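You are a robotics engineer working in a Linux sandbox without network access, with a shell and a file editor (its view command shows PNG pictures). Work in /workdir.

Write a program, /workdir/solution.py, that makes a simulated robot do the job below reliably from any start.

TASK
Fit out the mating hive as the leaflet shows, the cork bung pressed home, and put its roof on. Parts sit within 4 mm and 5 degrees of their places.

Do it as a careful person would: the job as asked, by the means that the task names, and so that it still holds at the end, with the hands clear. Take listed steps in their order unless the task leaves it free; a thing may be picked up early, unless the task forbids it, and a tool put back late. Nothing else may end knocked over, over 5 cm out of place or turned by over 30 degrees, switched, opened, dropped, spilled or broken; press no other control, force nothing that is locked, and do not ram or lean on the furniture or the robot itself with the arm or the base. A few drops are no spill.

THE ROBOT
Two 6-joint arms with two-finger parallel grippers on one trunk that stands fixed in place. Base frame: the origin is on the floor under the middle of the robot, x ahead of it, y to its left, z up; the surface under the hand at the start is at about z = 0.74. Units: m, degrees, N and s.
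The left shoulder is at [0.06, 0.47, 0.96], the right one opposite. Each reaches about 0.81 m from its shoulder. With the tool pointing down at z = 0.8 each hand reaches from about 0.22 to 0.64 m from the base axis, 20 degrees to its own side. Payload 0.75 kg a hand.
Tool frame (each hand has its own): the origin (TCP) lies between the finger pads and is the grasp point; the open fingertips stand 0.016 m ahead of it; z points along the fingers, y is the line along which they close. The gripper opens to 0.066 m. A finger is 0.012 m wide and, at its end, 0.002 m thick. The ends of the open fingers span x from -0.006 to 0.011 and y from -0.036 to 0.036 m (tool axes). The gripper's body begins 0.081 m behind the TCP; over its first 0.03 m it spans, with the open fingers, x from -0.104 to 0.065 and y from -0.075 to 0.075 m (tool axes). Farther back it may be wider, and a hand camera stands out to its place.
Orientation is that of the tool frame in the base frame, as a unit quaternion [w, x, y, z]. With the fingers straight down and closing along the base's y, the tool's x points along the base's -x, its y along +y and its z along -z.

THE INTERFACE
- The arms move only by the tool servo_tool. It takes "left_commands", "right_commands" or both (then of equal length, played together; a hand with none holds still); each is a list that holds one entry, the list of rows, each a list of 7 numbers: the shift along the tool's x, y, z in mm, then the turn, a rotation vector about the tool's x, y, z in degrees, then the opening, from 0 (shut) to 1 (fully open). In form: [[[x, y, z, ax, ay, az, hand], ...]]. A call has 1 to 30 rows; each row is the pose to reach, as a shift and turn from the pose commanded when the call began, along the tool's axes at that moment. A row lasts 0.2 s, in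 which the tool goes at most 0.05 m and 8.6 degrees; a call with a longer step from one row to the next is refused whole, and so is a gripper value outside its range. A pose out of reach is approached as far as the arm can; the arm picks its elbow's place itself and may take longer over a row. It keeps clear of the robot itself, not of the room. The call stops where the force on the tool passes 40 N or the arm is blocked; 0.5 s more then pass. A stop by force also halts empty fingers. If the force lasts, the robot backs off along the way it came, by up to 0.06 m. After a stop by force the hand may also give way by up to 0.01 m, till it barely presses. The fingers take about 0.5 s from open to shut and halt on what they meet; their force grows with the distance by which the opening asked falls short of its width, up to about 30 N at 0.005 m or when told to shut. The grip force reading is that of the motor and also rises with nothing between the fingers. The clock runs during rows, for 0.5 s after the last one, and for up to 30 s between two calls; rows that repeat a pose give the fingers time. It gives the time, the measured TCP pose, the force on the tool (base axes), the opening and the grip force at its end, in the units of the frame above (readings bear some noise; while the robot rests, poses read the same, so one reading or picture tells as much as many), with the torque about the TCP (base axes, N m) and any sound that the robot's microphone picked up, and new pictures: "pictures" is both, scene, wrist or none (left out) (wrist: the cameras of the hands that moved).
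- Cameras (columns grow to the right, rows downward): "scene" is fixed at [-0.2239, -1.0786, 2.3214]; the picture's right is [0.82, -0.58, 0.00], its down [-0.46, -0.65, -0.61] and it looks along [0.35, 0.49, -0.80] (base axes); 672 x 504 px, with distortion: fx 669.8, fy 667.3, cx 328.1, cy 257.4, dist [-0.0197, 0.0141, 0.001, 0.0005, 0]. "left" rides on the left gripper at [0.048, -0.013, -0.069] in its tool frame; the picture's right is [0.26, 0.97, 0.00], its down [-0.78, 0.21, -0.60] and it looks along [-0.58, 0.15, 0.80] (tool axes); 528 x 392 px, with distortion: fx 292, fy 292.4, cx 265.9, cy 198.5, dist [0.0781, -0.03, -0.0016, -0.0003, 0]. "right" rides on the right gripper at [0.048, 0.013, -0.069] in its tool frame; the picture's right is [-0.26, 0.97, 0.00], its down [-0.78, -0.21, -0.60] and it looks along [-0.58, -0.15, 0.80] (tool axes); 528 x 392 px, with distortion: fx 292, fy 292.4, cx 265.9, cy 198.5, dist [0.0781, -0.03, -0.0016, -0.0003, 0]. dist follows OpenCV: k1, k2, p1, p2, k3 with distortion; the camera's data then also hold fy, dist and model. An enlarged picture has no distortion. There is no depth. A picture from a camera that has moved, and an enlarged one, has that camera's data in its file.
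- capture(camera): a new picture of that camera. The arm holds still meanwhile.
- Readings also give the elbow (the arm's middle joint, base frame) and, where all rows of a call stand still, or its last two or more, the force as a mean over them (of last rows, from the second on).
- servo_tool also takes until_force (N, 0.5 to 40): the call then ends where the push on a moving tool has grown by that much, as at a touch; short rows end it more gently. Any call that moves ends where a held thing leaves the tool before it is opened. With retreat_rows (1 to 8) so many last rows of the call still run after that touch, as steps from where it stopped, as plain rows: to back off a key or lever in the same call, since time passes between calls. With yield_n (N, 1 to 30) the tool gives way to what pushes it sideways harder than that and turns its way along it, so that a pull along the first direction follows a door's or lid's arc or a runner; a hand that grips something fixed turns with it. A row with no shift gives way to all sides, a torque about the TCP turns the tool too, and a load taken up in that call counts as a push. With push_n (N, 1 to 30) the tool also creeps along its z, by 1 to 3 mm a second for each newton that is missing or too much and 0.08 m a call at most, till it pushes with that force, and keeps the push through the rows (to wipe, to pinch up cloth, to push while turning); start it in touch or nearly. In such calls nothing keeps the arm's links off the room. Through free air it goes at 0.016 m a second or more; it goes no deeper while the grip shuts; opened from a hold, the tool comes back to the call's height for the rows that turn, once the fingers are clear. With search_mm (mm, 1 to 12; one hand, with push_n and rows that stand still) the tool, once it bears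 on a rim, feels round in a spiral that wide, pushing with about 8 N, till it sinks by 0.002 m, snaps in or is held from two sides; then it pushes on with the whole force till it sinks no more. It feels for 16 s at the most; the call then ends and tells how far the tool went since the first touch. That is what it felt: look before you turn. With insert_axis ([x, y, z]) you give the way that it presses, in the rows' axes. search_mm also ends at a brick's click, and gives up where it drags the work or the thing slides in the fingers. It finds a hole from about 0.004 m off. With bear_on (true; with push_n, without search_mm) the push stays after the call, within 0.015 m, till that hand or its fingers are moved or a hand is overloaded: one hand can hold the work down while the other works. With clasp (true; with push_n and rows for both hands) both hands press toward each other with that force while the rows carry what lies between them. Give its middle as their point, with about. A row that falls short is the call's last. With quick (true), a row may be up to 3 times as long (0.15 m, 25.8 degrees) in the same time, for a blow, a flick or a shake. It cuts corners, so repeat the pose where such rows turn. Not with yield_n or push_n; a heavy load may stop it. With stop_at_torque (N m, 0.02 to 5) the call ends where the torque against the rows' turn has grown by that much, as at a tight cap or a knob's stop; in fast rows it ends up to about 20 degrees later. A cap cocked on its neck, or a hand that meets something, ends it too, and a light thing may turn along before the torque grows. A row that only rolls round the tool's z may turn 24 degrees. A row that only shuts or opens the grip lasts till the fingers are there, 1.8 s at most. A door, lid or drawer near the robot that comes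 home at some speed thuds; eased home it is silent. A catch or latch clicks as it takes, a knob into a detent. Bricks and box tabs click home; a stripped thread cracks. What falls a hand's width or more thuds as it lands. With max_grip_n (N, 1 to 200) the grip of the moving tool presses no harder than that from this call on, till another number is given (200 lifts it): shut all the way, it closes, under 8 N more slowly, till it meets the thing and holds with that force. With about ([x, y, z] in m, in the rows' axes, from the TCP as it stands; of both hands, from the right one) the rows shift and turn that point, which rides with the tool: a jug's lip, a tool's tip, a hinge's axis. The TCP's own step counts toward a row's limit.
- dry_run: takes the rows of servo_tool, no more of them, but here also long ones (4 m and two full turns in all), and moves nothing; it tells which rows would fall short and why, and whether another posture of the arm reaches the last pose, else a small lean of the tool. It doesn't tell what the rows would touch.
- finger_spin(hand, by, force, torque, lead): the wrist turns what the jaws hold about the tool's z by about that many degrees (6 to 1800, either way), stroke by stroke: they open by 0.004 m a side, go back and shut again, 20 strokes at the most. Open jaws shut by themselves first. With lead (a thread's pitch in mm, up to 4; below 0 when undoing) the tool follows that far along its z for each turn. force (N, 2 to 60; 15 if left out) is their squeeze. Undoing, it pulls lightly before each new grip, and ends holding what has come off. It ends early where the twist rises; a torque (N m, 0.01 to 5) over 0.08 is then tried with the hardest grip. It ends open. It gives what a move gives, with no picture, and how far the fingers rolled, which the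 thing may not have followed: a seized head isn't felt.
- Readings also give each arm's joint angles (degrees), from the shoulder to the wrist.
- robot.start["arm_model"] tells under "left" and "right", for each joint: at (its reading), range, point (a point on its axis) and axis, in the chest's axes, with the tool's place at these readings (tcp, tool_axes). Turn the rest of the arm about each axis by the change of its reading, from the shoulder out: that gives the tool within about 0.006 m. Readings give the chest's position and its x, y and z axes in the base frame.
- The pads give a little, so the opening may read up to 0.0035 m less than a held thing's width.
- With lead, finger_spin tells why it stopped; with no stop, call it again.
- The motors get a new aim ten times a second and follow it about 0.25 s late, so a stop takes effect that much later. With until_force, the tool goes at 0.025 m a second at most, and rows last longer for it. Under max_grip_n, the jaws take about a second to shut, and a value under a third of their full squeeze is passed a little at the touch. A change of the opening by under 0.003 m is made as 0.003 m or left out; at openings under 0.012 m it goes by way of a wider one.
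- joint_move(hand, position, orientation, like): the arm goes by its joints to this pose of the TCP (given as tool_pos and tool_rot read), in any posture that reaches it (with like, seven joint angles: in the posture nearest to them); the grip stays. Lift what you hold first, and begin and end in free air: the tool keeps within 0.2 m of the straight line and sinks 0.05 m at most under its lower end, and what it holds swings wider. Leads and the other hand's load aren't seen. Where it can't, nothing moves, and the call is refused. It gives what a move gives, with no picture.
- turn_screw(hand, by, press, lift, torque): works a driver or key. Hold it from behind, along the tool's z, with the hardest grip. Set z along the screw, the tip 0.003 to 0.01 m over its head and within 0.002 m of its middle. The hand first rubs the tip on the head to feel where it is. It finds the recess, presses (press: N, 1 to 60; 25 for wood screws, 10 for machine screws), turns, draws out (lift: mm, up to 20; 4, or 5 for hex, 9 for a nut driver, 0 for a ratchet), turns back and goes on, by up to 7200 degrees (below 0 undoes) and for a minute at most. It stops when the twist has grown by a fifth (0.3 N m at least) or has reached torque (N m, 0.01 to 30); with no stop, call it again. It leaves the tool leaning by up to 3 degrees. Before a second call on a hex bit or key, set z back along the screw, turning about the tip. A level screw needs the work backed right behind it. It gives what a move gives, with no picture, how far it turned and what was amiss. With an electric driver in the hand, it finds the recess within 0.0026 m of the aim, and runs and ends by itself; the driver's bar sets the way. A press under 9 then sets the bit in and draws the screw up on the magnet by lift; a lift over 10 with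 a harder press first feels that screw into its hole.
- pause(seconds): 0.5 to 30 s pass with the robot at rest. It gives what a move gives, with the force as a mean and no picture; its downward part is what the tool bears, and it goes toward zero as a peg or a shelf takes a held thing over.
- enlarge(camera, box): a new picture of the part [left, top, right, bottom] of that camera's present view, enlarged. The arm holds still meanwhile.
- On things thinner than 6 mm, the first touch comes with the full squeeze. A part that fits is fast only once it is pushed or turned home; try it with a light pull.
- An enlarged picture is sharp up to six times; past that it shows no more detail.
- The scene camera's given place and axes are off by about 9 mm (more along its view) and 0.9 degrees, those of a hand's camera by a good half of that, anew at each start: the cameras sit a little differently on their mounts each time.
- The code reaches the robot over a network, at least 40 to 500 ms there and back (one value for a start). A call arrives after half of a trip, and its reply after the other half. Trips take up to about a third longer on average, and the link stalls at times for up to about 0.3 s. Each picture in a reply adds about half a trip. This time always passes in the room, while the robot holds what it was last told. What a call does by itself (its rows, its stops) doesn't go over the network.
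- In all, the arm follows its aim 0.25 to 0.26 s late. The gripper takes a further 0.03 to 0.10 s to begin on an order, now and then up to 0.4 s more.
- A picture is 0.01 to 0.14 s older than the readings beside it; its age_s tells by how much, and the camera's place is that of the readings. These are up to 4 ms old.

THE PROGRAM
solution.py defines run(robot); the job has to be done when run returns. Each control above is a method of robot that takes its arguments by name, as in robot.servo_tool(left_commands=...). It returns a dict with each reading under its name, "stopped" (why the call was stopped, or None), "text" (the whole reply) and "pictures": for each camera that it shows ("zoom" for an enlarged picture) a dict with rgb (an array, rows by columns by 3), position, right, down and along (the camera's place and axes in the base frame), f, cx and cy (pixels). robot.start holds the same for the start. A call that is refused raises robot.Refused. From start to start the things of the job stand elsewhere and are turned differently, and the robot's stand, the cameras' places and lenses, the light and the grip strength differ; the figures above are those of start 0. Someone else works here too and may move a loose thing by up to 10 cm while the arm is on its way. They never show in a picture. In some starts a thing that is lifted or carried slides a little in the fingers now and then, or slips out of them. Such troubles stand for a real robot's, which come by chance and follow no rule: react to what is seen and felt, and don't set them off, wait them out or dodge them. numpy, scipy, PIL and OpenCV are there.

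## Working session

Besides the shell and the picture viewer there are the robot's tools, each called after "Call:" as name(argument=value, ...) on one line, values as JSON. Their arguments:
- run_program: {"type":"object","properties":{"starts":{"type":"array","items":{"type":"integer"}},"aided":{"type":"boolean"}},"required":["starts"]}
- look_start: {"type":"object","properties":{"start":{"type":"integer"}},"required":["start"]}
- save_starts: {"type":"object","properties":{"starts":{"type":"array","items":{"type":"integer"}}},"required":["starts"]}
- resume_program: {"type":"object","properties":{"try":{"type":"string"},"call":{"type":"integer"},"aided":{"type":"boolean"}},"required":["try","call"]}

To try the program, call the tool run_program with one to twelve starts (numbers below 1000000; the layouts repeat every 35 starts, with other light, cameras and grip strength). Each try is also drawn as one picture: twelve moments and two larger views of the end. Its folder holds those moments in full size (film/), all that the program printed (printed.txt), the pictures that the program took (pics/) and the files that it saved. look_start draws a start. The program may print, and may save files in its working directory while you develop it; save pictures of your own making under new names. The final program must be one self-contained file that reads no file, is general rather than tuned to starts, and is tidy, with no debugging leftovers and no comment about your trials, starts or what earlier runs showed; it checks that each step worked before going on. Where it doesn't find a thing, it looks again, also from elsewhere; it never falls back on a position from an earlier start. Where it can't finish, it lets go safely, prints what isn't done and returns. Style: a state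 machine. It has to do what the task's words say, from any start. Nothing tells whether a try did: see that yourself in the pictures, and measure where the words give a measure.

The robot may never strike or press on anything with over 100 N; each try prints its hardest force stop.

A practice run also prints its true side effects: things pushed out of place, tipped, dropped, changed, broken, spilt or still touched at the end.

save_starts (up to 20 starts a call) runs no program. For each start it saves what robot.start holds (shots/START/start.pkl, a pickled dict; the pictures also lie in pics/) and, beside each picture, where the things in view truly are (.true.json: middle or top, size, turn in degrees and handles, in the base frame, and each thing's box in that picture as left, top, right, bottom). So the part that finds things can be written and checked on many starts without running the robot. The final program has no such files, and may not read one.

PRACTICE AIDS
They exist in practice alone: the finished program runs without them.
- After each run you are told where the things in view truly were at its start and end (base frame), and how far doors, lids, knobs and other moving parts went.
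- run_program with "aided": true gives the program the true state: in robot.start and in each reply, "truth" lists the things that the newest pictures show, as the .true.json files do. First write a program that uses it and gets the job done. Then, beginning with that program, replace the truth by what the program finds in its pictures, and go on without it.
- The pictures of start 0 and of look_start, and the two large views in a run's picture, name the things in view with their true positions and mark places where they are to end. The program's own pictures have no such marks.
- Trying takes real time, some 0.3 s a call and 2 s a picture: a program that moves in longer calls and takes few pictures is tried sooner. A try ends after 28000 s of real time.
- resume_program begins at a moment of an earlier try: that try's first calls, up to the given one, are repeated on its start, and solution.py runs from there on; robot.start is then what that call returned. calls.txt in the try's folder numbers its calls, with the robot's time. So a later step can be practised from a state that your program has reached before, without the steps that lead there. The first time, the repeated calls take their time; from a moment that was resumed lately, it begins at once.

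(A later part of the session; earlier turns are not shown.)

```bash
cd /workdir && cat src/e_arm.py src/f_cell.py
```

```text
# ------------------------------------------------------------------------------------------- arms

UPPER, BEND, FORE, HAND = 305.8, 11.22, 300.0, 200.0
OPEN, HOVER = 66.0, 45.0
DEAR = 25.0         # the least cost of a posture that draws on a safety margin
LOWEST, HIGHEST = np.array([-100, -60, 31, -125, 18, -168]), np.array([100, 66, 150, 125, 120, 168])


def joint_frames(q):
    """The frames of the six joints, after each has turned, and the tool's, from the shoulder."""
    frames = [turn('z', q[..., 0])]
    for link, axis, angle in ((0, 'y', q[..., 1] + BEND), (UPPER, 'y', q[..., 2] - BEND), (FORE, 'z', q[..., 3]),
                              (0, 'y', q[..., 4]), (0, 'z', q[..., 5])):
        frames.append(frames[-1] @ shift(z=link) @ turn(axis, angle))
    return frames + [frames[-1] @ shift(z=HAND)]


def joint_angles(T):
    """Joint angles, elbow up, for a tool pose from the shoulder; the arm is straight where it falls short."""
    wrist = T[..., :3, 3] - HAND * T[..., :3, 2]
    far = norm(wrist, axis=-1)
    bend = np.arccos(np.clip((far ** 2 - UPPER ** 2 - FORE ** 2) / (2 * UPPER * FORE), -1, 1))
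    lift = np.arccos(wrist[..., 2] / far) - np.arctan2(FORE * np.sin(bend), UPPER + FORE * np.cos(bend))
    swing, lift, bend = np.degrees([np.arctan2(wrist[..., 1], wrist[..., 0]), lift, bend])
    M = inv(turn('z', swing) @ turn('y', lift + bend)) @ T
    hand = np.degrees([np.arctan2(M[..., 1, 2], M[..., 0, 2]), np.arccos(np.clip(M[..., 2, 2], -1, 1)),
                       np.arctan2(M[..., 2, 1], -M[..., 2, 0])])
    return np.stack([swing, lift - BEND, bend + BEND, *hand], -1)


def weight_on_joints(frames):
    """Roughly the share of its greatest gravity torque that each joint bears."""
    elbow, wrist, hand = frames[2][..., :3, 3], frames[3][..., :3, 3], (frames[6] @ shift(-15, 0, -90))[..., :3, 3]
    centres = [hand * 0, (elbow + wrist + hand) / 3, (wrist + hand) / 2, hand, hand, hand]
    arms = [np.cross(centre - frame[..., :3, 3], (0, 0, -1)) for centre, frame in zip(centres, frames)]
    return np.stack([(arm * frame[..., :3, axis]).sum(-1) / most for arm, frame, axis, most in
                     zip(arms, frames, (2, 1, 1, 2, 1, 2), (1, 500, 350, 110, 110, 110))], -1)


def strain(q):
    """A cost that grows near the ends of the joints' ranges."""
    room = np.minimum(q - LOWEST, HIGHEST - q)
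    return 2 * (np.maximum(0, 1 - room / (20, 10, 14, 40, 15, 15)) ** 2).sum(-1) + reserve((-room / (9, 3, 6, 9, 4, 4)).max(-1))


def reserve(share):
    """The cost of drawing on this share of a safety margin: so high that any other way is preferred."""
    return np.where(share <= 0, 0, np.where(share < 1, DEAR * (1 + 2 * share), np.inf))


def finger_section(z):
    """Extent along x, and along y beyond the pinched face, of a finger at this z of the tool."""
    levels = (-82, -53, -44, -36, 16)
    return [np.interp(z, levels, v) for v in ((-23, -25, -23.5, -21.1, -2.4), (22, 29, 26, 18.1, 8),
                                              (9, 6.6, 5.7, 4.9, -0.5), (28, 26, 25, 24, 0.5))]


def finger_solids(side, half_opening, fat=0.0):
    def section(z):
        x0, x1, y0, y1 = finger_section(z)
        return cuboid(x0 - fat, x1 + fat, side * (half_opening + y0 - fat), side * (half_opening + y1 + fat), z, z + fat)
    return [(np.vstack([section(16), section(-36)]), 'black'),
            (np.vstack([section(z) for z in (-36, -44, -53, -82)]), 'plain')]


@lru_cache(maxsize=None)
def finger_balls(opening):
    """Points all over both fingers."""
    points = []
    for z in (16, 13, 10, 7, 3, -1, -6, -11, -17, -23, -29, -36, -44, -53, -65):
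        x0, x1, y0, y1 = finger_section(z)
        points += [(x, side * (opening / 2 + y), z) for x in np.linspace(x0, x1, 3 if z > -15 else 4) for y in (y0, y1) for side in (-1, 1)]
    return np.array(points)


class Joints(Node):
    """The pose that the motors' readings give, corrected for each joint's offset and its give under weight."""

    def __init__(self, belief, parent, readings):
        self.parent, self.readings, self.errors = parent, readings, np.zeros(12)
        root = np.diag([0.3, 0.45, 0.3, 1.9, 1.4, 1.9, 0, 0.15, 0.15, 0.25, 0.2, 0.1])
        root[0, 3] = -0.5           # the waist's offset partly makes up for the forearm's
        belief.enrol(self, root @ root.T)
        self.nudge(0)

    def error(self, q):
        return self.errors[:6] + self.errors[6:] * weight_on_joints(joint_frames(q))

    def nudge(self, step):
        self.errors += step
        self.local = joint_frames(self.readings + self.error(self.readings))[-1]

    def sensitivity(self):
        frames = joint_frames(self.readings + self.error(self.readings))
        J = np.radians([adjoint(inv(frames[-1]) @ frame)[:, 3 + axis] for frame, axis in zip(frames, (2, 1, 1, 2, 1, 2))]).T
        return np.c_[J, J * weight_on_joints(frames)]


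class Stopped(Exception):
    """The robot cut a move short."""


class Arm:
    """One arm. It aims past each joint's friction, and learns how far from every free move."""
    SWAY = spread(0.4, 0.12)

    def __init__(self, robot, belief, side):
        self.robot, self.side, self.sign = robot, side, 1 if side == 'left' else -1
        model = robot.start['arm_model'][side]
        self.shoulder = shift(*1000 * (np.array(robot.start['chest position']) + model['point'][1]))
        self.bias, camera = 0.0, camera_reading(robot.start['pictures'][side])
        tool = self.tool_reading(robot.start)
        self.mount = pose((47.8, -12.7 * self.sign, -69.3), tool[:3, :3].T @ camera[:3, :3])
        self.bias = (camera @ inv(self.mount) - tool)[:3, 3]    # between the pictures' data and the tool's readings
        self.base = Node(belief, None, self.shoulder, spread(2.5, 0.28))
        self.joints = Joints(belief, self.base, joint_angles(inv(self.shoulder) @ camera @ inv(self.mount)))
        self.flange = Node(belief, self.joints, EYE4, spread(1.3, 0.15))
        self.tool = Node(belief, self.flange, EYE4, self.SWAY)
        self.camera = Node(belief, self.tool, self.mount, spread((3, 3, 7), 0.4))
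        self.opening, self.jaws = 1000 * robot.start[side + '_opening'], OPEN
        self.other = self.held = self.grip = None
        self.calibrated = False
        self.wider, self.play_doubt = np.zeros(6), np.tile(np.diag([0.5, 0.02]), (6, 1, 1))
        self.aim = self.q + self.play(self.q)[0]
        self.fingers = [Shape(finger_solids(side, 0, 0.7), gap=50) for side in (-1, 1)]
        y = -13 * self.sign
        self.palm = Shape([(cuboid(*size), 'hand') for size in (
            (-20, 20, -73, 73, -101, -72), (-30, 30, -30, 30, -215, -100), (-106, -20, -24, 24, -133, -90),
            (20, 66, y - 9, y + 9, -88, -66))], gap=50)
        self.link = Shape([(cuboid(-28, 28, -35, 35, -30, FORE), 'link')], gap=100)
        self.palm_balls = np.array([(0, v, -87, 24) for v in range(-56, 57, 28)] + [(0, 0, z, 38) for z in range(-125, -210, -25)]
                                   + [(-82, v, -111, 32) for v in (-8, 8)] + [(-45, 0, -115, 22), (55, y, -77, 16), (32, y, -80, 12)], float)

    # -- where the arm is, and where it would be

    @property
    def q(self):
        return self.joints.readings

    def tool_reading(self, reply):
        w, x, y, z = reply[self.side + '_tool_rot']
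        return pose(1000 * np.array(reply[self.side + '_tool_pos']) + self.bias, Rotation.from_quat([x, y, z, w]).as_matrix())

    def read(self, tool):
        q = joint_angles(inv(self.shoulder) @ tool)
        keep = np.exp(-norm(q - self.q) / 40)
        self.tool.local = exp6(keep * log6(self.tool.local))
        self.tool.loosen((1 - keep ** 2) * self.SWAY, keep)
        self.joints.readings = q
        self.joints.nudge(0)

    def frames(self, q):
        """Upper arm, forearm and tool as they truly stand at these readings."""
        frames = joint_frames(q + self.joints.error(q))
        return self.base.local @ frames[1], self.base.local @ frames[2], self.base.local @ frames[6] @ self.flange.local @ self.tool.local

    def solve(self, T):
        """The readings at which the tool truly is at T."""
        q = joint_angles(inv(self.base.local) @ T @ inv(self.flange.local @ self.tool.local))
        return q - self.joints.error(q - self.joints.errors[:6])

    def hand_bodies(self, tool, opening):
        return [(shape, tool @ shift(y=side * opening / 2)) for shape, side in zip(self.fingers, (-1, 1))] + [(self.palm, tool)]

    def bodies(self, q=None, fingers_only=False):
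        upper, fore, tool = self.frames(self.q if q is None else q)
        hand = self.hand_bodies(tool, self.opening)
        return hand[:2] if fingers_only else hand + [(self.link, upper), (self.link, fore)]

    def hand_balls(self, opening):
        """Centres and radii of balls that cover the hand, in the tool's frame."""
        tips = finger_balls(round(opening))
        return np.vstack([tips, self.palm_balls[:, :3]]), np.r_[np.zeros(len(tips)), self.palm_balls[:, 3] + 3]

    def balls(self, q, opening):
        (upper, fore, tool), (hand, radii) = self.frames(q), self.hand_balls(opening)
        along = shift(z=np.arange(0, FORE, 50))[:, :3, 3]
        centres = np.concatenate([apply(tool, hand), apply(fore, along), apply(upper, along[2:])], -2)
        return centres, np.r_[radii, np.full(2 * len(along) - 2, 47)]

    # -- moving

    def play(self, q):
        """Middle and half width of the band of (aim - reading) within which each joint sticks."""
        lean = np.sin(np.radians(q[1] + BEND)) - 0.5
        return (np.array([0, -1.38 - 1.2 * lean, -0.46, 0, 0.1, 0]),
                np.array([0.19, 1.19 + 0.62 * lean, 0.47, 0.14, 0.24, 0.13]) + self.wider)

    def learn(self, miss, way, travel):
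        """Correct the notions of the aim and of the play from how far the driven joints missed."""
        for j in range(6):
            P, h = self.play_doubt[j], np.array([1.0, -way[j]])
            P += np.diag([0.002 + (0.004 * travel) ** 2, 0.0002])
            if way[j]:
                gain = P @ h / (h @ P @ h + 0.015 + min(0.06, (0.01 * travel) ** 2))
                self.aim[j] += gain[0] * miss[j]
                self.wider[j] = np.clip(self.wider[j] + gain[1] * miss[j], -0.12, 0.4)
                P -= np.outer(gain, h @ P)

    def distrust_aim(self):
        self.play_doubt[:, 0, 0] += 0.5

    def send(self, aims, jaws, **options):
        """Play the aims as rows, in as few calls as they fit, and return the last reply."""
        poses = joint_frames(np.vstack([self.aim, aims]))[-1]
        first = 0
        while first < len(aims):
            twists = np.array([log6(inv(poses[first]) @ T) for T in poses[first + 1:first + 31]])
            count = int(np.cumprod(norm(twists[:, 3:], axis=1) < 2.9).sum())
            rows = np.c_[twists[:count, :3], np.degrees(twists[:count, 3:]), np.clip(jaws[first:first + count] / OPEN, 0, 1)]
            reply = self.robot.servo_tool(**{self.side + '_commands': [rows.tolist()]}, **options)
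            first += count
            self.aim, self.jaws = np.array(aims[first - 1]), jaws[first - 1]
            for arm in (self, self.other):
                arm.read(arm.tool_reading(reply))
                arm.opening = 1000 * reply[arm.side + '_opening']
            if reply['stopped']:
                self.aim = self.q + self.play(self.q)[0]
                self.distrust_aim()
                raise Stopped(reply['stopped'])
        return reply

    def drive(self, path, jaws=None, free=True, hold=1):
        """Lead the readings through the path, one row for each of its points. The jaws narrow early and widen late."""
        start = q = self.q
        aim, aims, way = self.aim, [], np.zeros(6)
        for goal in path:
            middle, half = self.play(goal)
            step = np.sign(goal - q) * (np.abs(goal - q) > 0.06)
            if not aims:
                aim = q + middle + np.where(step != 0, step * half, np.clip(aim - q - middle, -half, half))
                aims.append(aim)
            aim = np.where(step != 0, goal + middle + step * half, aim)
            q, way = np.where(step != 0, goal, q), np.where(step != 0, step, way)
            aims.append(aim)
        aims = subdivided(np.vstack([self.aim, aims, [aim] * hold]), 46, 8)
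        jaws = self.jaws if jaws is None else jaws
        self.send(aims, np.where(2 * np.arange(1, len(aims) + 1) < len(aims), min(jaws, self.jaws), jaws))
        if free:
            self.learn(self.q - q, way, norm(q - start))

    def swing(self, waypoints, jaws=None):
        """Go through joint-space waypoints, starting and ending gently."""
        fine = subdivided(np.vstack([self.q, waypoints]), 4, 1)
        fine = np.vstack([self.q, fine])
        effort = np.r_[0, np.cumsum(row_shares(fine, *((26, 6) if self.held else (36, 7.2))))]
        count = int(effort[-1] + 2.5)
        speed = np.minimum(1, np.minimum(np.arange(count) + 0.8, np.arange(count)[::-1] + 0.4) / 2)
        marks = effort[-1] * np.cumsum(speed) / speed.sum()
        self.drive(np.stack([np.interp(marks, effort, angle) for angle in fine.T], 1), jaws)

    def glide(self, T, step=12.0, **options):
        """Take the tool along a straight line to T, at about step a row."""
        length, angle = apart(self.tool.pose, T)
        count = int(max(length / step, angle / 4) + 1.5)
        shares = np.linspace(0, 1, count + 1)[1:]
        path = self.solve(between(self.tool.pose, T, shares + 0.15 * np.sin(np.pi * shares) * shares))
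        if (path[:, 2] < BEND + 8).any():
            raise Stopped('out of reach')
        self.drive(path, **options)

    def miss(self, T):
        """How far the held thing, or else the fingertips, are at worst from where the pose T would have them."""
        points = apply(self.held.local, self.held.shape.corners) if self.held else cuboid(-15, 15, -15, 15, -15, 15)
        return norm((apply(self.tool.pose, points) - apply(T, points)) * (1, 1, 0.5), axis=1).max()

    def settle(self, T, tolerance=0.7, tries=6):
        """Nudge the tool until it is at T; the tolerance grows with each try."""
        for k in range(tries):
            if self.miss(T) < tolerance + 0.08 * k:
                return
            self.glide(T)

    def has(self, grip):
        """Whether the shut jaws stand as far apart as they would on this grip."""
        return max(grip.width - 5.5, 0.3) < self.opening < grip.width + 3

    def push(self, force):
        """Push straight down with this force, and tell whether something was heard to snap in."""
        axis = self.tool.pose[2, :3] * -1
        reply = self.send(np.tile(self.aim, (15, 1)), np.full(15, self.jaws), push_n=force, insert_axis=axis.tolist())
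        self.aim = self.q + self.play(self.q)[0]
        self.distrust_aim()
        return 'snap' in reply['text']

    def set_jaws(self, opening, rows=2):
        self.send(np.tile(self.aim, (rows, 1)), np.full(rows, float(opening)))


def row_shares(path, length, angle):
    """How many rows of this length or angle each step of a joint-space path needs."""
< truncated lines 294-297 >
...[norm(steps[:, :3, 3], axis=1) / length, turned / angle, np.abs(np.diff(path, axis=0)).max(1) / (1.3 * angle)], 0)


def subdivided(path, length, angle):
    """The path, less its first point, with steps no larger than this length and angle at the tool."""
    return np.vstack([np.linspace(a, b, int(n) + 2)[1:] for a, b, n in zip(path, path[1:], row_shares(path, length, angle))])


def camera_reading(picture):
    axes = np.c_[picture['right'], picture['down'], picture['along']]
    return pose(1000 * np.array(picture['position']), Rotation.from_matrix(axes).as_matrix())


# ------------------------------------------------------------------------------------------- cell

ROOM, SLACK = 4.5, 2.0      # between a finger and a thing before it is taken, and once it is let go
GRAZE = 2.5                 # by which the balls round a hand may cut into a body before the hand itself does


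class Stuck(Exception):
    """No way was found to do something."""


class Cell:
    """The arms and things on the bench, and free ways between them."""

    def __init__(self, robot):
        self.robot, self.belief, kinds = robot, Belief(), catalogue()
        self.arms = left, right = [Arm(robot, self.belief, side) for side in ('left', 'right')]
        left.other, right.other = right, left
        self.things = [Thing(self.belief, name, kinds[name]) for name in ['box', 'stand', 'block'] + [step[0] for step in STEPS]]
        self.box, self.stand, self.block, *self.parts = self.things
        self.fitted, self.backs, self.room = [], [570.0, 700.0], []
        self.bound_room()

    def bound_room(self):
        """Whatever else stands on the bench stands behind the job's things, so keep in front of them."""
        for thing in self.things:
            if thing.site:
                side = int(thing.pose[1, 3] < 250)
                self.backs[side] = max(self.backs[side], apply(thing.pose, thing.shape.corners)[:, 0].max() + 20)
        solids = [cuboid(200, 1200, -1200, 1200, 600, BENCH), cuboid(-200, 140, -300, 300, 600, 1000)]
        for x, (y0, y1, top) in zip(self.backs, ((260, 1200, 970), (-1200, 260, 1120))):
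            solids.append(prism([(x, BENCH), (x + 0.3 * (top - BENCH), top), (1200, top), (1200, BENCH)], 1, y0, y1))
        self.room = [(Shape([(solid, 'room')], gap=2000), EYE4) for solid in solids]

    def task(self):
        """The part that is to be fitted next, and its site."""
        name, base, local = STEPS[len(self.fitted)]
        things = [thing for thing in self.parts if thing.name == name and thing not in self.fitted]
        site = Site(next(thing for thing in self.things if thing.name == base), local, things[0].kind.gates)
        return min(things, key=lambda thing: apart(thing.pose, site.pose)[0]), site

    def bodies(self, *but):
        return [(thing.shape, thing.pose) for thing in self.things if thing.known and thing not in but]

    def obstacles(self, arm):
        return self.room + self.bodies(arm.held) + arm.other.bodies()

    @staticmethod
    def gaps(arm, q, bodies, opening=None):
        """The clearance of an arm and of what it holds at each set of readings."""
        centres, radii = arm.balls(q, arm.opening if opening is None else opening)
        if arm.held:
            probes = apply(arm.frames(q)[2] @ arm.held.local, arm.held.shape.probes)
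            centres, radii = np.concatenate([centres, probes], -2), np.r_[radii, np.zeros(probes.shape[-2])]
        return clearance(centres, radii, bodies, 40.0)

    def widest_opening(self, arm, T, width, most=OPEN):
        """How far the jaws may be open at T and just over it, for a grip of this width."""
        q, bodies = arm.solve(shift(z=[0, 8, 16, 28]) @ T), self.obstacles(arm)
        openings = np.minimum(width + 2 * np.array([OPEN, 14, 10, 7, ROOM]), min(most, OPEN))
        return max(openings, key=lambda opening: min(self.gaps(arm, q, bodies, opening).min(), 9))

    def route(self, arm, goal, opening, rooms=(22, 9)):
        """Waypoints of a way to these readings with one of these rooms all round, or None."""
        bodies = self.obstacles(arm)
        first, last = self.gaps(arm, np.array([arm.q, goal]), bodies, opening)
        if last < -GRAZE - 1:
            return None

        def free(path, room):
            fine = subdivided(np.vstack([arm.q, path]), 12, 4)
            gain = room / 11 * np.arange(len(fine))
            needed = np.minimum(room, np.minimum(first + gain, last + gain[::-1]) - 2)
            return (self.gaps(arm, fine, bodies, opening) >= needed).all()

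        def lifted(q):
            T = arm.frames(q)[2]
            inward = (arm.shoulder - T)[:2, 3] / norm((arm.shoulder - T)[:2, 3])
            steps = [(0, 0), (50, 0), (40, 60), (110, 0), (110, 90), (180, 60), (200, 160), (40, 180)]
            tries = arm.solve(np.array([shift(*(back * inward), up) @ T for up, back in steps]))
            return [via for k, via in enumerate(tries) if k == 0 or np.isfinite(strain(via))]

        paths = [np.array([a, b, goal]) for a in lifted(arm.q) for b in lifted(goal)]
        paths.sort(key=lambda path: row_shares(np.vstack([arm.q, path]), 30, 8).sum())
        random = np.random.default_rng(0)
        paths += [np.insert(path, 1, (path[0] + path[1]) / 2 + random.normal(0, (25, 15, 15, 20, 20, 40)), 0) for path in paths]
        return next((path for room in rooms for path in paths if np.isfinite(strain(path[1:-2])).all() and free(path, room)), None)

    def travel(self, arm, T, opening=OPEN):
        """Take the tool to T, with the jaws open if they are empty. The other arm makes way if need be."""
        goal, jaws = arm.solve(T), None if arm.held else opening
        path = self.route(arm, goal, jaws, (22,))
        if path is None or not arm.other.held and self.gaps(arm, goal, arm.other.bodies(), jaws) < 39:
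            if not arm.other.held:
                self.park(arm.other)
            path = self.route(arm, goal, jaws)
        if path is None:
            raise Stuck(f'no free way for the {arm.side} arm')
        arm.swing(path, jaws)

    def park(self, arm):
        goal = arm.solve(shift(240, 560 * arm.sign, 1080) @ turn('y', -15) @ DOWN)
        path = self.route(arm, goal, OPEN)
        if path is None:
            raise Stuck(f'the {arm.side} arm cannot withdraw')
        if norm(arm.q - goal) > 5:
            arm.swing(path, None if arm.held else OPEN)


class Eyes:
    """The cameras. A look enlarges a thing and corrects the belief by what the picture shows."""
    GOOD = 0.42

    def __init__(self, cell):
        self.cell, pictures = cell, cell.robot.start['pictures']
        self.lenses = {name: View.of(picture) for name, picture in pictures.items()}
        self.arms = {arm.side: arm for arm in cell.arms}
        self.cameras = {arm.side: arm.camera for arm in cell.arms}
        self.cameras['scene'] = Node(cell.belief, None, camera_reading(pictures['scene']), spread((6, 6, 14), 0.7))

    def screens(self, name, *but):
        """All that may hide something from a camera, in that camera's frame."""
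        bodies = self.cell.bodies(*but) + [body for arm in self.cell.arms for body in arm.bodies(fingers_only=arm.side == name)]
        back = inv(self.cameras[name].pose)
        return [(shape, back @ T) for shape, T in bodies]

    def shoot(self, name, points=None, margin=0.0):
        """A new picture; an enlarged one if these points, in the camera's frame, fill less than the whole."""
        lens, width = self.lenses[name], np.inf
        if points is not None:
            uv, scale = lens.pixels(points), lens.focal / np.median(points[:, 2])
            span = ((np.ptp(uv, axis=0) + 2 * margin * scale) / lens.size).max()
            width = max(span, 1 / 6, scale / 3.5)
        if width > 0.85:
            picture = self.cell.robot.capture(camera=name)['pictures'][name]
        else:
            half = width * lens.size / 2
            centre = np.clip((uv.min(0) + uv.max(0)) / 2, half, lens.size - half)
            box = np.r_[centre - half, centre + half].round().astype(int).tolist()
            picture = self.cell.robot.enlarge(camera=name, box=box)['pictures']['zoom']
        if name in self.arms:
            self.arms[name].read(camera_reading(picture) @ inv(self.arms[name].mount))
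        return View.of(picture)

    def accept(self, name, node, shape, match, noise=0.0):
        """Correct the belief by a match. Errors of the model itself count as noise, most of all along the view."""
        middle = apply(match.pose, shape.middle)[0]
        ray = match.pose[:3, :3].T @ middle / norm(middle)
        noise = noise + spread_in(shift(*shape.middle), 0.15, 0.1 + 6 / shape.radius)
        noise[:3, :3] += np.outer(ray, ray) * (0.12 * norm(middle) / shape.radius) ** 2
        self.cell.belief.correct(node, self.cameras[name], match, noise)

    def calibrate(self, arm):
        """Find how a hand's camera sits, from its open fingers."""
        shape = Shape([solid for side in (-1, 1) for solid in finger_solids(side, arm.opening / 2)], gap=1)
        view, doubt = self.shoot(arm.side), arm.tool.doubt(arm.camera)
        silhouette = View(np.maximum(view.rgb, 55), view.focal, view.centre)
        matches = [silhouette.match(shape, shift(z=depth) @ inv(arm.camera.local), doubt, []) for depth in (-8, 0, 8)]
        match = max(filter(None, matches), key=lambda match: match.score, default=None)
        if match and match.score > 0.62:
            self.accept(arm.side, arm.tool, shape, match)
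            arm.calibrated = True

    def follow(self, name, view, thing):
        """Match a thing in a picture: True if it is found, False if it is missing, None if too little of it is in view."""
        camera, screens = self.cameras[name], self.screens(name, thing)
        M, doubt = thing.seen_from(camera)[0], thing.doubt(camera) + spread(0.3, 0.2)
        if thing.shape.lengths[view.samples(thing.shape, M, screens)].sum() < 40 + thing.shape.radius:
            return None
        slip, good = thing.play(5), self.GOOD + np.interp(np.sqrt(np.trace(doubt[:3, :3])), (4, 12), (0, 0.08))
        near, far = (view.match(thing.shape, M, covariance, screens) for covariance in (doubt, doubt + slip))
        if near and (near.score < good or surprise(M, near.pose, doubt) > 30):
            near = None
        if far and far.score > max(self.GOOD + 0.08, near.score - 0.03 if near else 0):
            if not near or far.evidence > near.evidence + min(0.15, 0.06 + surprise(M, far.pose, doubt) / 1500):
                thing.loosen(slip)
                near = far
        thing.missed = not near
        if near:
            own = thing.holder and thing.holder.side == name    # a hand's own camera sees a slip only end on
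            self.accept(name, thing, thing.shape, near, thing.play(1) if own else 0.0)
        return bool(near)

    def look(self, name, thing, *others):
        """Enlarge the thing, and follow it and the others in that picture. The result is as that of follow."""
        M = thing.seen_from(self.cameras[name])[0]
        index = self.lenses[name].samples(thing.shape, M, self.screens(name, thing))
        if thing.shape.lengths[index].sum() < 40 + thing.shape.radius:
            return None
        others = [other for other in others if other and other.known]
        margin = 3 * np.sqrt(np.trace(thing.doubt(self.cameras[name])[:3, :3])) + (35 if others else 12)
        view = self.shoot(name, apply(M, thing.shape.points[index]), margin)
        for other in others:
            self.follow(name, view, other)
        return self.follow(name, view, thing)

    def overlook(self, arm, point, distance, heading=0):
        """Bring an arm's camera high over a point, to look down on it as steeply as the arm allows."""
        ahead = np.degrees(np.arctan2(*(point - arm.shoulder[:3, 3])[1::-1])) + heading
        swerve, pitch, scale, roll = grid((-40, -20, 0, 20, 40), (84, 76, 68, 60, 50, 40), (0.85, 1, 1.2), (-30, 0, 30))
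        aimed = shift(*point) @ turn('z', ahead + swerve - 90) @ turn('x', -90 - pitch) @ shift(z=-distance * scale)
        tools = aimed @ turn('z', roll + 15 * arm.sign) @ turn('x', -4) @ inv(arm.camera.local)
        q = arm.solve(tools)
        cost = strain(q) + (90 - pitch) / 12 + np.abs(swerve) / 60 + np.abs(roll) / 60 + 4 * np.abs(scale - 1)
        cost[(tools[:, 2, 3] < BENCH + 170) | (self.cell.gaps(arm, q, self.cell.room, OPEN) < 30)] = np.inf
        if np.isinf(cost.min()):
            raise Stuck(f'the {arm.side} arm cannot look there')
        self.cell.travel(arm, tools[cost.argmin()])

    def inspect(self, thing):
        """Bring a free hand's camera to a good view of a thing, and tell whether the thing is seen there."""
        views = [(*self.vantage(arm, thing, [thing.pose]), arm) for arm in self.cell.arms if not arm.held]
        for _, T, arm in sorted(views, key=lambda view: view[0]):
            if T is not None:
                self.cell.travel(arm, T)
                seen = self.look(arm.side, thing, *thing.bases[::-1])
                if seen is not None:
                    return seen
        return False

    def vantage(self, arm, thing, poses, later=()):
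        """The cost and the tool pose of the best view for an arm's camera on a thing at these poses.

        The bodies in later stand about then. A slip in the fingers shows best along their line of closing."""
        target = np.mean([apply(T, thing.shape.middle)[0] for T in poses], 0)
        heading, pitch, distance, roll = grid(np.arange(0, 360, 15), (22, 35, 50, 65), (210, 290, 380, 480, 600), (-40, 0, 40, 180))
        aimed = shift(*target) @ turn('z', heading - 90) @ turn('x', -90 - pitch) @ shift(z=-distance)
        cameras = aimed @ turn('z', roll + 180) @ turn('x', -8)
        tools = cameras @ inv(arm.camera.local)
        q = arm.solve(tools)
        cost = strain(q) + distance / 250 + 3 * np.maximum(0, 2.3 * thing.shape.radius / distance - 1) + np.abs(q - arm.q).sum(1) / 400
        if thing.holder:
            cost -= 4 * (aimed[:, :3, 2] @ thing.holder.tool.pose[:3, 1]) ** 2
        cost[tools[:, 2, 3] < BENCH + 130] = np.inf
        keep = np.argsort(cost)[:min(350, np.isfinite(cost).sum())]
        screens = self.cell.bodies(thing) + arm.other.bodies() + list(later)
        if len(keep):
            keep = keep[self.cell.gaps(arm, q[keep], self.cell.obstacles(arm) + list(later), OPEN) > 30]
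        if not len(keep):
            return np.inf, None
        probes = thing.shape.probes[::1 + len(thing.shape.probes) // 50]
        eyes = np.repeat(cameras[keep, :3, 3], len(probes), 0)
        for T in poses:
            seen = ~hidden(np.tile(apply(T, probes), (len(keep), 1)), eyes, screens + [(thing.shape, T)])
            cost[keep] -= 2 / len(poses) * np.log(seen.reshape(len(keep), -1).mean(1) + 0.02)
        best = keep[cost[keep].argmin()]
        return cost[best], tools[best]
```

```bash
cd /workdir && cat src/g_plan.py src/h_find.py
```

```text
# --------------------------------------------------------------------------------------- planning

Leg = namedtuple('Leg', 'arm grip site')    # an arm takes a thing with a grip and brings it to a site
MIDAIR = [shift(x, y, BENCH + z) @ turn('z', heading) for x, y, z, heading in zip(*grid((300, 380), (-40, 40), (290, 330), range(0, 360, 20)))]


def on_bench(shape, rest, x, y, heading):
    """The pose of a shape that lies on the bench, turned as in rest, with its middle over x, y."""
    middle = apply(rest, shape.middle)[0]
    return shift(x, y, BENCH) @ turn('z', heading) @ shift(-middle[0], -middle[1], -apply(rest, shape.corners)[:, 2].min()) @ rest


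def present_grip(thing):
    """The grip in which a thing is, with some leeway for how it differs from the one that was meant."""
    return Grip(inv(thing.local), thing.holder.grip.width, np.inf, 2.0)


class Planner:
    """Chooses arms and grips, and where a thing has to be put down or handed over on its way."""
    REGRASP, HANDOVER = 6.0, 5.0

    def __init__(self, cell):
        self.cell, self.tried = cell, Counter()

    def shun(self, arm, tool):
        """Make a tool pose, on a thing or at a site, dearer for an arm, so that a new try goes another way."""
        self.tried[arm, tool.tobytes()] += 1

    def shunned(self, arm, tool):
        return 4 * self.tried[arm, tool.tobytes()]

    @staticmethod
    def reach(arm, tools, rise):
        """The strain of a move between each tool pose and that far above it, and the readings on the way."""
        q = arm.solve(shift(z=np.array([0, 0.15, 0.45, 1]) * rise).reshape(4, *[1] * (tools.ndim - 2), 4, 4) @ tools)
        return strain(q).max(0), q

    def postures(self, arm, thing, grips, site, bodies, taking):
        """For each symmetry and grip, the cost of taking the thing from the site, or else of leaving it there."""
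        T = site.pose
        cost, q = self.reach(arm, T @ thing.kind.symmetry[:, None] @ np.array([grip.tool for grip in grips]), max(site.rise, HOVER))
        widths, leeway = (np.broadcast_to(values, cost.shape) for values in zip(*[(grip.width, grip.leeway) for grip in grips]))
        for width in np.unique(widths):
            which = np.isfinite(cost) & (widths == width)
            if which.any():
                balls = arm.balls(q[:, which], min(width + 2 * (ROOM if taking else SLACK), OPEN))
                gap = clearance(*balls, bodies + [(thing.shape, T)] * taking, 4.0).min(0)
                cost[which] += 4 - gap + reserve((0.5 - gap - leeway[which]) / (0.5 + GRAZE))
        return cost

    def table(self, thing, grips, site, taking=True):
        """The cost at a site for each arm and grip, in one row, at the best symmetry."""
        bodies = self.cell.room + self.cell.bodies(thing)
        cost = np.array([self.postures(arm, thing, grips, site, bodies, taking).min(0) for arm in self.cell.arms])
        if grips[-1].leeway:
            cost[:, -1] += self.shunned(thing.holder, site.local @ thing.holder.grip.tool)
        return cost.ravel()

    def free_spots(self, thing, reserved=(), rests=None):
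        """Sites on the bench with room all round: the nearest to the right arm, and the nearest to both arms."""
        x, y = grid(np.arange(330, 620, 20), np.arange(-740, 440, 20))
        left, right = (np.hypot(x - arm.shoulder[0, 3], y - arm.shoulder[1, 3]) for arm in self.cell.arms)
        bodies, sites = self.cell.room[2:] + self.cell.bodies(thing) + list(reserved), []
        headings = (0,) if len(thing.kind.symmetry) > 2 else range(0, 360 // len(thing.kind.symmetry), 30)
        for rest in rests or thing.kind.rests:
            half = np.ptp(apply(rest, thing.shape.corners)[:, :2], axis=0) / 2
            footprint = np.stack(grid(*[np.linspace(-h, h, 2 + int(h / 10)) for h in half], [3]), 1)
            for heading in headings:
                T = on_bench(thing.shape, rest, x, y, heading)
                probes = apply(shift(x, y, BENCH) @ turn('z', heading), footprint)
                gap = clearance(probes, 0.0, bodies, 45.0)
                gap[probes[..., 0].min(1) < 295] = 0
                for cost in (np.abs(right - 380), np.maximum(right, left - 60)):
                    best = np.where(gap > 14, cost - 3 * gap, np.inf).argmin()
                    if gap[best] > 14:
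                        sites.append(Site(None, T[best], ()))
        return sites

    def berths(self, thing):
        """Free sites in the stand and in the block."""
        sites = [Site(getattr(self.cell, base), local, gates) for base, local, gates in thing.kind.berths]
        return [site for site in sites if site.base.known and
                clearance(apply(site.pose, thing.shape.probes), 0.0, self.cell.bodies(thing, site.base)) > 5]

    def handovers(self, thing, grips, giver, givable):
        """For each grip of the giver and of the taker, the cost of the best handover, and the thing's pose in it."""
        tools, turned = np.array([grip.tool for grip in grips]), thing.kind.symmetry[:, None] @ np.array([grip.tool for grip in grips])
        cost, where = np.full((len(grips),) * 2, np.inf), np.zeros((len(grips),) * 2, int)
        if np.ptp((tools @ PINCH)[:, :3, 3], axis=0).max() < 10:
            return cost, where
        poses, taker = np.array(MIDAIR)[:, None] @ shift(z=-thing.shape.high[2]), giver.other
        giving, taking = self.reach(giver, poses @ tools, HOVER)[0], self.reach(taker, poses[:, None] @ turned, HOVER)[0]
        centres, radii = map(np.array, zip(*[taker.hand_balls(grip.width + 2 * ROOM) for grip in grips]))
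        centres = apply(shift(z=[-HOVER, -12, 0, 12, HOVER])[:, None, None] @ turned, centres)
        for k in np.flatnonzero(givable & np.isfinite(giving).any(0)):
            gap = clearance(centres, radii[0], giver.hand_bodies(tools[k], grips[k].width + 2 * ROOM), 20.0).min(0)
            total = (giving[:, k, None, None] + taking + np.where(gap > 7, (20 - gap) / 5, np.inf)).min(1)
            cost[k], where[k] = total.min(0), total.argmin(0)
        return cost, where

    def ways(self, thing, rounds):
        """The grips, and for each arm and grip the least cost of getting the thing into it, with the legs that do so.

        Each round allows the thing to be put down twice and handed over once."""
        arms, grips = self.cell.arms, list(thing.kind.grips)
        if thing.holder:
            grips.append(present_grip(thing))
        count, own = len(grips), np.array([grip.cost + self.shunned(arm, grip.tool) for arm in arms for grip in grips])
        if thing.holder:
            cost = np.where(np.arange(2 * count) == (arms.index(thing.holder) + 1) * count - 1, 0, np.inf)
        else:
            cost = self.table(thing, grips, thing.whereabouts) + own
        legs = [[Leg(arms[k // count], grips[k % count], None)] for k in range(2 * count)]

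        def offer(k, price, source, site):
            if price < cost[k]:
                cost[k] = price
                legs[k] = legs[source][:-1] + [legs[source][-1]._replace(site=site), Leg(arms[k // count], grips[k % count], None)]

        sites = [(site, self.table(thing, grips, site)) for site in self.berths(thing) + self.free_spots(thing)] if rounds else []
        for _ in range(rounds):
            for site, there in 2 * sites:
                source = (cost + there).argmin()
                for k, price in enumerate(cost[source] + there[source] + self.REGRASP + there + own):
                    offer(k, price, source, site)
            for first, giver in zip((0, count), arms):
                passing, where = self.handovers(thing, grips, giver, np.isfinite(cost[first:first + count]))
                passing += cost[first:first + count, None] + own[count - first:2 * count - first] + self.HANDOVER
                for k, source in enumerate(passing.argmin(0)):
                    site = Site(None, MIDAIR[where[source, k]] @ shift(z=-thing.shape.high[2]), None)
                    offer(count - first + k, passing[source, k], first + source, site)
        return grips, cost, legs

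    def plan(self, thing, goals):
        """The cost and the legs of the best way to bring the thing to one of these sites."""
        best = np.inf, None
        for rounds, enough in enumerate((self.HANDOVER + 2, 2 * DEAR, np.inf)):
            grips, cost, legs = self.ways(thing, rounds)
            for goal in goals:
                total = cost + self.table(thing, grips, goal, taking=False)
                k = total.argmin()
                if total[k] < best[0]:
                    best = total[k], legs[k][:-1] + [legs[k][-1]._replace(site=goal)]
            if best[0] < enough:
                break
        return best


class Stager:
    """Decides whether the box stands where the remaining steps can be done, and else where to drag it."""
    HOPELESS, WORTH = 80.0, 22.0

    def __init__(self, cell, planner):
        self.cell, self.planner = cell, planner

    def effort(self, place, urgent, ignored=(), limit=np.inf):
        """Roughly what the remaining steps cost with the box at this place, and with these things out of its way.

        If the next step is urgent, that is hard to do as things stand, it is planned in full."""
        cell, total = self.cell, 0.0
        fitted, saved = list(cell.fitted), [(thing.site, thing.parent, thing.local) for thing in cell.things]
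        cell.box.local = place
        for thing in ignored:
            thing.site = None
        while len(cell.fitted) < len(STEPS) and total < limit:
            thing, site = cell.task()
            taking = np.tile([grip.cost for grip in thing.kind.grips], 2)
            if thing not in ignored:
                taking = taking + self.planner.table(thing, thing.kind.grips, thing.whereabouts)
            leaving = self.planner.table(thing, thing.kind.grips, site, taking=False)
            indirect = taking.min() + leaving.min() + Planner.REGRASP * (1 + 2 / max((leaving < DEAR).sum(), 1))
            if urgent and np.isfinite(indirect) and cell.fitted == fitted and thing not in ignored:
                indirect = self.planner.plan(thing, [site])[0]
            total += min((taking + leaving).min(), indirect, self.HOPELESS)
            thing.site, thing.parent, thing.local = site, site.base, site.local
            cell.fitted.append(thing)
        cell.fitted[:] = fitted
        for thing, state in zip(cell.things, saved):
            thing.site, thing.parent, thing.local = state
        return total

    def track(self, places):
        """The box's poses on its straight ways to these places."""
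        here = self.cell.box.pose
        return here + np.linspace(0.15, 1, 8)[:, None, None] * (places - here)[..., None, :, :]

    def drag(self, place):
        """The cost and the legs of dragging the box to a place. A pull in line with its middle keeps it from turning."""
        box, grips, site = self.cell.box, self.cell.box.kind.grips, Site(None, place, ())
        way = (inv(box.pose) @ place)[:2, 3]
        points = np.array([(grip.tool @ PINCH)[:2, 3] for grip in grips])
        along, across = np.array([way, way[::-1] * (1, -1)]) @ points.T / norm(way)
        own = np.array([grip.cost for grip in grips]) + np.abs(across) / 20 + 3 * (along < 0)
        bodies = self.cell.room + self.cell.bodies(box, *self.cell.fitted)
        there = np.concatenate([self.planner.postures(arm, box, grips, site, bodies, False)[0] for arm in self.cell.arms])
        cost = np.tile(own, 2) + self.planner.table(box, grips, box.whereabouts) + there
        arm, k = divmod(cost.argmin(), len(grips))
        return cost.min(), [Leg(self.cell.arms[arm], grips[k], site)] if np.isfinite(cost.min()) else None

    def better_place(self, urgent):
        """A place that is worth dragging the box to, with the small parts that lie in the way; or None."""
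        cell, box = self.cell, self.cell.box
        if np.isinf(self.planner.table(box, box.kind.grips, box.whereabouts).min()):
            return None
        best = self.effort(box.pose, urgent) - self.WORTH, None
        if best[0] < self.WORTH:
            return None
        x, y = grid(np.arange(340, 620, 20), np.arange(-480, 120, 20))
        places = shift(x, y, BENCH) @ pose(rotation=box.pose[:3, :3])
        outline = apply(self.track(places), box.shape.probes[box.shape.probes[:, 2] < 14]).reshape(len(places), -1, 3)
        right, left = np.hypot(x - 60, y + 470), np.hypot(x - 60, y - 470)
        price = np.abs(right - 440) / 25 + left / 100 + norm(places[:, :2, 3] - box.pose[:2, 3], axis=1) / 100
        price[(outline[..., 0].min(1) < 285) | (norm(places[:, :2, 3] - box.pose[:2, 3], axis=1) < 40)] = np.inf
        loose = [thing for thing in cell.things if thing.known and not thing.bases and thing is not box]
        gaps = np.array([clearance(outline, 0.0, [(thing.shape, thing.pose)], 30.0) for thing in loose])
        for thing, gap in zip(loose, gaps):
            now = clearance(apply(box.pose, box.shape.probes), 0.0, [(thing.shape, thing.pose)], 30.0)
            gap[gap > now - 1] = 30
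            small = thing.shape.radius < 70 and thing.kind.grips
            movable = small and self.planner.table(thing, thing.kind.grips, thing.whereabouts).min() < DEAR
            price += np.where(gap > 12, (30 - gap) / 18, Planner.REGRASP if movable else np.inf)
        for tried in range(40):
            k = price.argmin()
            if np.isfinite(price[k]) and (tried < 8 or best[0] > self.HOPELESS - self.WORTH):
                blockers = [thing for thing, gap in zip(loose, gaps) if gap[k] <= 12]
                cost = self.drag(places[k])[0] / 2 + Planner.REGRASP * len(blockers)
                if cost < best[0]:
                    cost += self.effort(places[k], urgent, blockers, best[0] - cost)
                    best = min(best, (cost, (places[k], blockers)), key=lambda b: b[0])
                price[np.hypot(x - x[k], y - y[k]) < 45] = np.inf
        return best[1]


# ---------------------------------------------------------------------------------------- finding

class Chart:
    """A picture redrawn as seen from straight above, for any height over the bench."""
    RIM = 45

    def __init__(self, view, camera, screens, area, step):
        self.view, self.step, self.levels, self.wood = view, step, {}, view.wood()
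        self.x, self.y = np.meshgrid(*(np.arange(low - self.RIM * step, high + self.RIM * step, step) for low, high in area))
        self.back, free = inv(camera), np.ones(view.rgb.shape[:2], np.uint8)
        for shape, M in screens:
            for corners, _ in shape.solids:
                points = apply(M, corners)
                if points[:, 2].max() > 20:
                    cv2.fillConvexPoly(free, cv2.convexHull(np.clip(view.pixels(points), -9000, 9000).astype(np.int32)), 0)
        self.free = cv2.erode(free, np.ones((5, 5), np.uint8), borderValue=0).astype(np.float32)
        self.rgb = cv2.GaussianBlur(view.rgb.astype(np.float32), (0, 0), 0.35 * step * view.focal / (camera[2, 3] - BENCH))

    def moved(self, camera):
        """What takes a pose in the chart to where it is, now that the camera is believed to be here."""
        return camera @ self.back

    def layer(self, height, key):
        """For one height: where the view is free, the edginess in a direction (0 to 7), or the likeness to a paint."""
        if height not in self.levels:
            uv = self.view.pixels(apply(self.back, np.dstack([self.x, self.y, np.full(self.x.shape, BENCH + height)])))
            flat, free = View(View.read(self.rgb, uv)), View.read(self.free, uv)
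            flat.faint = 0.02
            self.levels[height] = {'free': free, 'tint': flat.tones - self.wood, **{k: free * b for k, b in enumerate(flat.bins())}}
        level = self.levels[height]
        if key not in level:
            level[key] = level['free'] * likeness(level['tint'], key)
        return level[key]

    def mean(self, points, keys):
        """The mean of these layers at the points, for every shift of the points over the chart."""
        rows, columns = np.array(self.x.shape) - 2 * self.RIM
        total, free = np.zeros((2, rows, columns), np.float32)
        heights = np.round((points[:, 2] - BENCH) / (4 * self.step)) * 4 * self.step
        for (u, v), height, key in zip(np.round(points[:, :2] / self.step).astype(int) + self.RIM, heights, keys):
            total += self.layer(height, key)[v:v + rows, u:u + columns]
            free += self.layer(height, 'free')[v:v + rows, u:u + columns]
        return total / np.maximum(free, 0.7 * len(points))

    def candidates(self, shape, rest, span):
        """The merits and poses of the likeliest places of a shape that lies on the bench at a heading within the span."""
        T = on_bench(shape, rest, 0, 0, 0)
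        eyes = apply(inv(T), [(0, 0, 9000), (3000, 0, 9000), (-3000, 0, 9000), (0, 3000, 9000), (0, -3000, 9000)])
        index = shape.showing(eyes[0])
        outside = (shape.points + shape.n1 + shape.n2)[index]
        covered = np.any([shape.hides(outside, eye) for eye in eyes[1:]], 0)
        index = index[~covered & (np.abs(shape.tangents[index] @ T[2, :3]) < 0.75)]
        run, spots = np.cumsum(shape.lengths[index]), shape.spots()
        index = index[np.searchsorted(run, np.linspace(0, run[-1], 60, endpoint=False))]
        headings, merits = np.arange(0, span, np.degrees(3 * self.step / shape.radius)), []
        for heading in headings:
            T = on_bench(shape, rest, 0, 0, heading)
            tangents = shape.tangents[index] @ T[:3, :3].T
            directions = np.round(np.arctan2(tangents[:, 0], -tangents[:, 1]) * 8 / np.pi).astype(int) % 8
            merits.append(self.mean(apply(T, shape.points[index]), directions)
                          + 0.3 * sum(self.mean(apply(T, points), [paint] * len(points)) for paint, points in spots.items()))
        best, facing = np.max(merits, 0), np.argmax(merits, 0)
        x, y = (a[self.RIM:-self.RIM, self.RIM:-self.RIM] for a in (self.x, self.y))
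        return [(best.flat[k], on_bench(shape, rest, x.flat[k], y.flat[k], headings[facing.flat[k]])) for k in peaks(best, 6)]


class Finder:
    """Finds things whose places are not known, in pictures from above."""
    BENCH_AREA = (240, 800), (-850, 680)
    STATIONS = (-620, 400, 130, -370, -120)
    ROUNDS = (520, 440, 0, 0), (400, 340, 25, 0.02), (620, 380, -25, 0.05)     # x, distance, heading, lenience
    SURE = {'box': 0.53, 'stand': 0.53, 'roof': 0.6, 'crown board': 0.58, 'block': 0.58, 'slide': 0.58, 'cork': 0.46}

    def __init__(self, cell, eyes):
        self.cell, self.eyes, self.latest = cell, eyes, None

    def missing(self):
        """The things that are not known and stand in nothing else, the largest first."""
        return sorted((thing for thing in self.cell.things if not (thing.site or thing.holder)), key=lambda thing: -thing.shape.radius)

    def assembly(self, thing):
        """The shape of a thing together with what rests in it."""
        inside = [part for part in self.cell.things if part.parent is thing]
        solids = [(apply(part.local, corners), paint) for part in inside for corners, paint in part.shape.solids]
        return Shape(thing.shape.solids + solids, thing.shape.marks, 4) if inside else thing.shape

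    def try_at(self, name, view, shape, T, size):
        """The match of a shape near a pose, if it is well in view and of the right colour; and first its merit."""
        M, screens = inv(self.eyes.cameras[name].pose) @ T, self.eyes.screens(name)
        covariance = spread_in(inv(T) @ shift(*apply(T, shape.middle)[0]), size * np.array([1, 1, 1.5]), size * np.array([0.8, 0.8, 1]))
        match = view.match(shape, M, covariance, screens)
        if match:
            share = len(view.samples(shape, match.pose, screens)) / len(shape.showing(inv(match.pose)[:3, 3]))
            colours = [view.painted(apply(match.pose, points), paint) for paint, points in shape.spots().items()]
            if share > (0.55 if shape.radius > 100 else 0.75) and max(colours) > 0.1:
                return match.score + 0.2 * sum(colours), match
        return 0, None

    def spot(self, name, chart, thing, lenience):
        """Search a chart for a thing, and enlarge the best candidate. Tell whether the thing is there."""
        shape, camera, needed = self.assembly(thing), self.eyes.cameras[name], self.SURE.get(thing.name, 0.5) - lenience
        candidates = []
        for rest in thing.kind.rests + thing.kind.falls:
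            folds = len(thing.kind.symmetry) if abs(rest[2, 2]) > 0.99 else 1
            candidates += chart.candidates(shape, rest, 360 / folds if folds < 3 else 1)
        tries = [chart.moved(camera.pose) @ T for merit, T in sorted(candidates, key=lambda c: -c[0]) if merit > 0.33]
        tries = [T for T in tries if clearance(apply(T, shape.middle), 0.0, self.cell.bodies()) > 3][:4]
        if thing.shape.radius > 70 and len(thing.kind.symmetry) == 1:
            tries += [T @ turn('z', 180) for T in tries[:2]]
        _, match = max((self.try_at(name, chart.view, shape, T, chart.step + 1) for T in tries), key=lambda t: t[0], default=(0, None))
        if match and match.score > needed - 0.08:
            view = self.eyes.shoot(name, apply(match.pose, shape.corners), 15)
            tries = [(camera.pose @ match.pose, 1.5)] + [(T, 3) for T in lookalikes(thing, camera.pose @ match.pose)]
            _, match = max((self.try_at(name, view, shape, *each) for each in tries), key=lambda t: t[0])
            if match and match.score > needed:
                thing.rest(Site(None, settled(thing, camera.pose @ match.pose), ()), 60)
                self.eyes.accept(name, thing, shape, match)
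                return True
        return False

    def scan(self, name, x, y, reach, lenience):
        """Take a picture; follow the big things in it, and search this part of it for the missing ones."""
        view, charts, absent = self.eyes.shoot(name), {}, set()
        for thing in self.cell.things:
            if thing.site and not thing.site.base and thing.shape.radius > 60:
                if view.shows(apply(thing.seen_from(self.eyes.cameras[name])[0], thing.shape.probes)).mean() > 0.55:
                    self.eyes.follow(name, view, thing)
        area = [np.clip((middle - reach, middle + reach), *limits) for middle, limits in zip((x, y), self.BENCH_AREA)]
        for thing in self.missing():
            step = 4.0 if thing.shape.radius > 100 else 1.8
            if step not in charts:
                charts[step] = Chart(view, self.eyes.cameras[name].pose, self.eyes.screens(name), area, step)
            if thing.name not in absent and not self.spot(name, charts[step], thing, lenience):
                absent.add(thing.name)
        self.cell.bound_room()

    def look_down(self, x, y, distance, heading, lenience):
        arm = self.cell.arms[int(y < 0)]
        arm = arm.other if arm.held else arm
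        self.eyes.overlook(arm, np.array([x, y, BENCH]), distance, heading)
        self.latest = arm.side
        if not arm.calibrated:
            self.eyes.calibrate(arm)
        self.scan(arm.side, x, y, 0.7 * distance, lenience)

    def search(self, near=None):
        """Look for the missing things, first near this point, then all over the bench and from other sides."""
        views = [(x, y, *rest) for x, *rest in self.ROUNDS for y in self.STATIONS]
        if near is not None:
            views[:0] = [(*near[:2], *rest) for _, *rest in self.ROUNDS[:2]]
        for view in views:
            if self.missing():
                with suppress(Stuck):
                    self.look_down(*view)

    def survey(self):
        """Find everything. The excluder and the frames hang in the stand, and are told apart by their bars."""
        stand, hanging = self.cell.stand, [thing for thing in self.cell.parts if thing.name in ('excluder', 'frame')]
        sites = [Site(stand, shift(x, 0, BAR_TOP), STAND_GATES) for x in STAND_SLOTS]
        for thing, site in zip(hanging, sites):
            thing.rest(site, 0.8)
        self.search()
        if stand.known:
            stand.forget()
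            self.search(stand.pose[:3, 3])
        if stand.known:
            back, bar = inv(self.eyes.cameras[self.latest].pose), np.c_[np.zeros(9), np.arange(-40, 41, 10), np.zeros(9)]
            view = self.eyes.shoot(self.latest)
            sites.sort(key=lambda site: -view.painted(apply(back @ site.pose, bar), 'red'))
            for thing, site in zip(hanging, sites):
                thing.rest(site, 0.8)


def lookalikes(thing, T):
    """The other ways in which a flat thing may lie at the same spot: on its other face, or end for end."""
    if len(thing.kind.rests) == 1 or len(thing.kind.symmetry) > 1:
        return []
    (x, y, _), heading = apply(T, thing.shape.middle)[0], np.degrees(np.arctan2(T[1, 0], T[0, 0]))
    poses = [on_bench(thing.shape, rest, x, y, heading + flip) for rest in thing.kind.rests + thing.kind.falls for flip in (0, 180)]
    return [other for other in poses if apart(other, T)[1] > 12]


def settled(thing, T):
    """The pose nearest to T in which the thing lies on the bench."""
    up = min((rest[2, :3] for rest in thing.kind.rests + thing.kind.falls), key=lambda up: norm(up - T[2, :3]))
    if abs(up[2]) < 0.99:
        up = T[2, :3]
    axis = np.cross(T[:3, :3] @ up, UP)
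    rotation = pose(rotation=Rotation.from_rotvec(axis).as_matrix() @ T[:3, :3])
    return on_bench(thing.shape, rotation, *apply(T, thing.shape.middle)[0, :2], 0)
```

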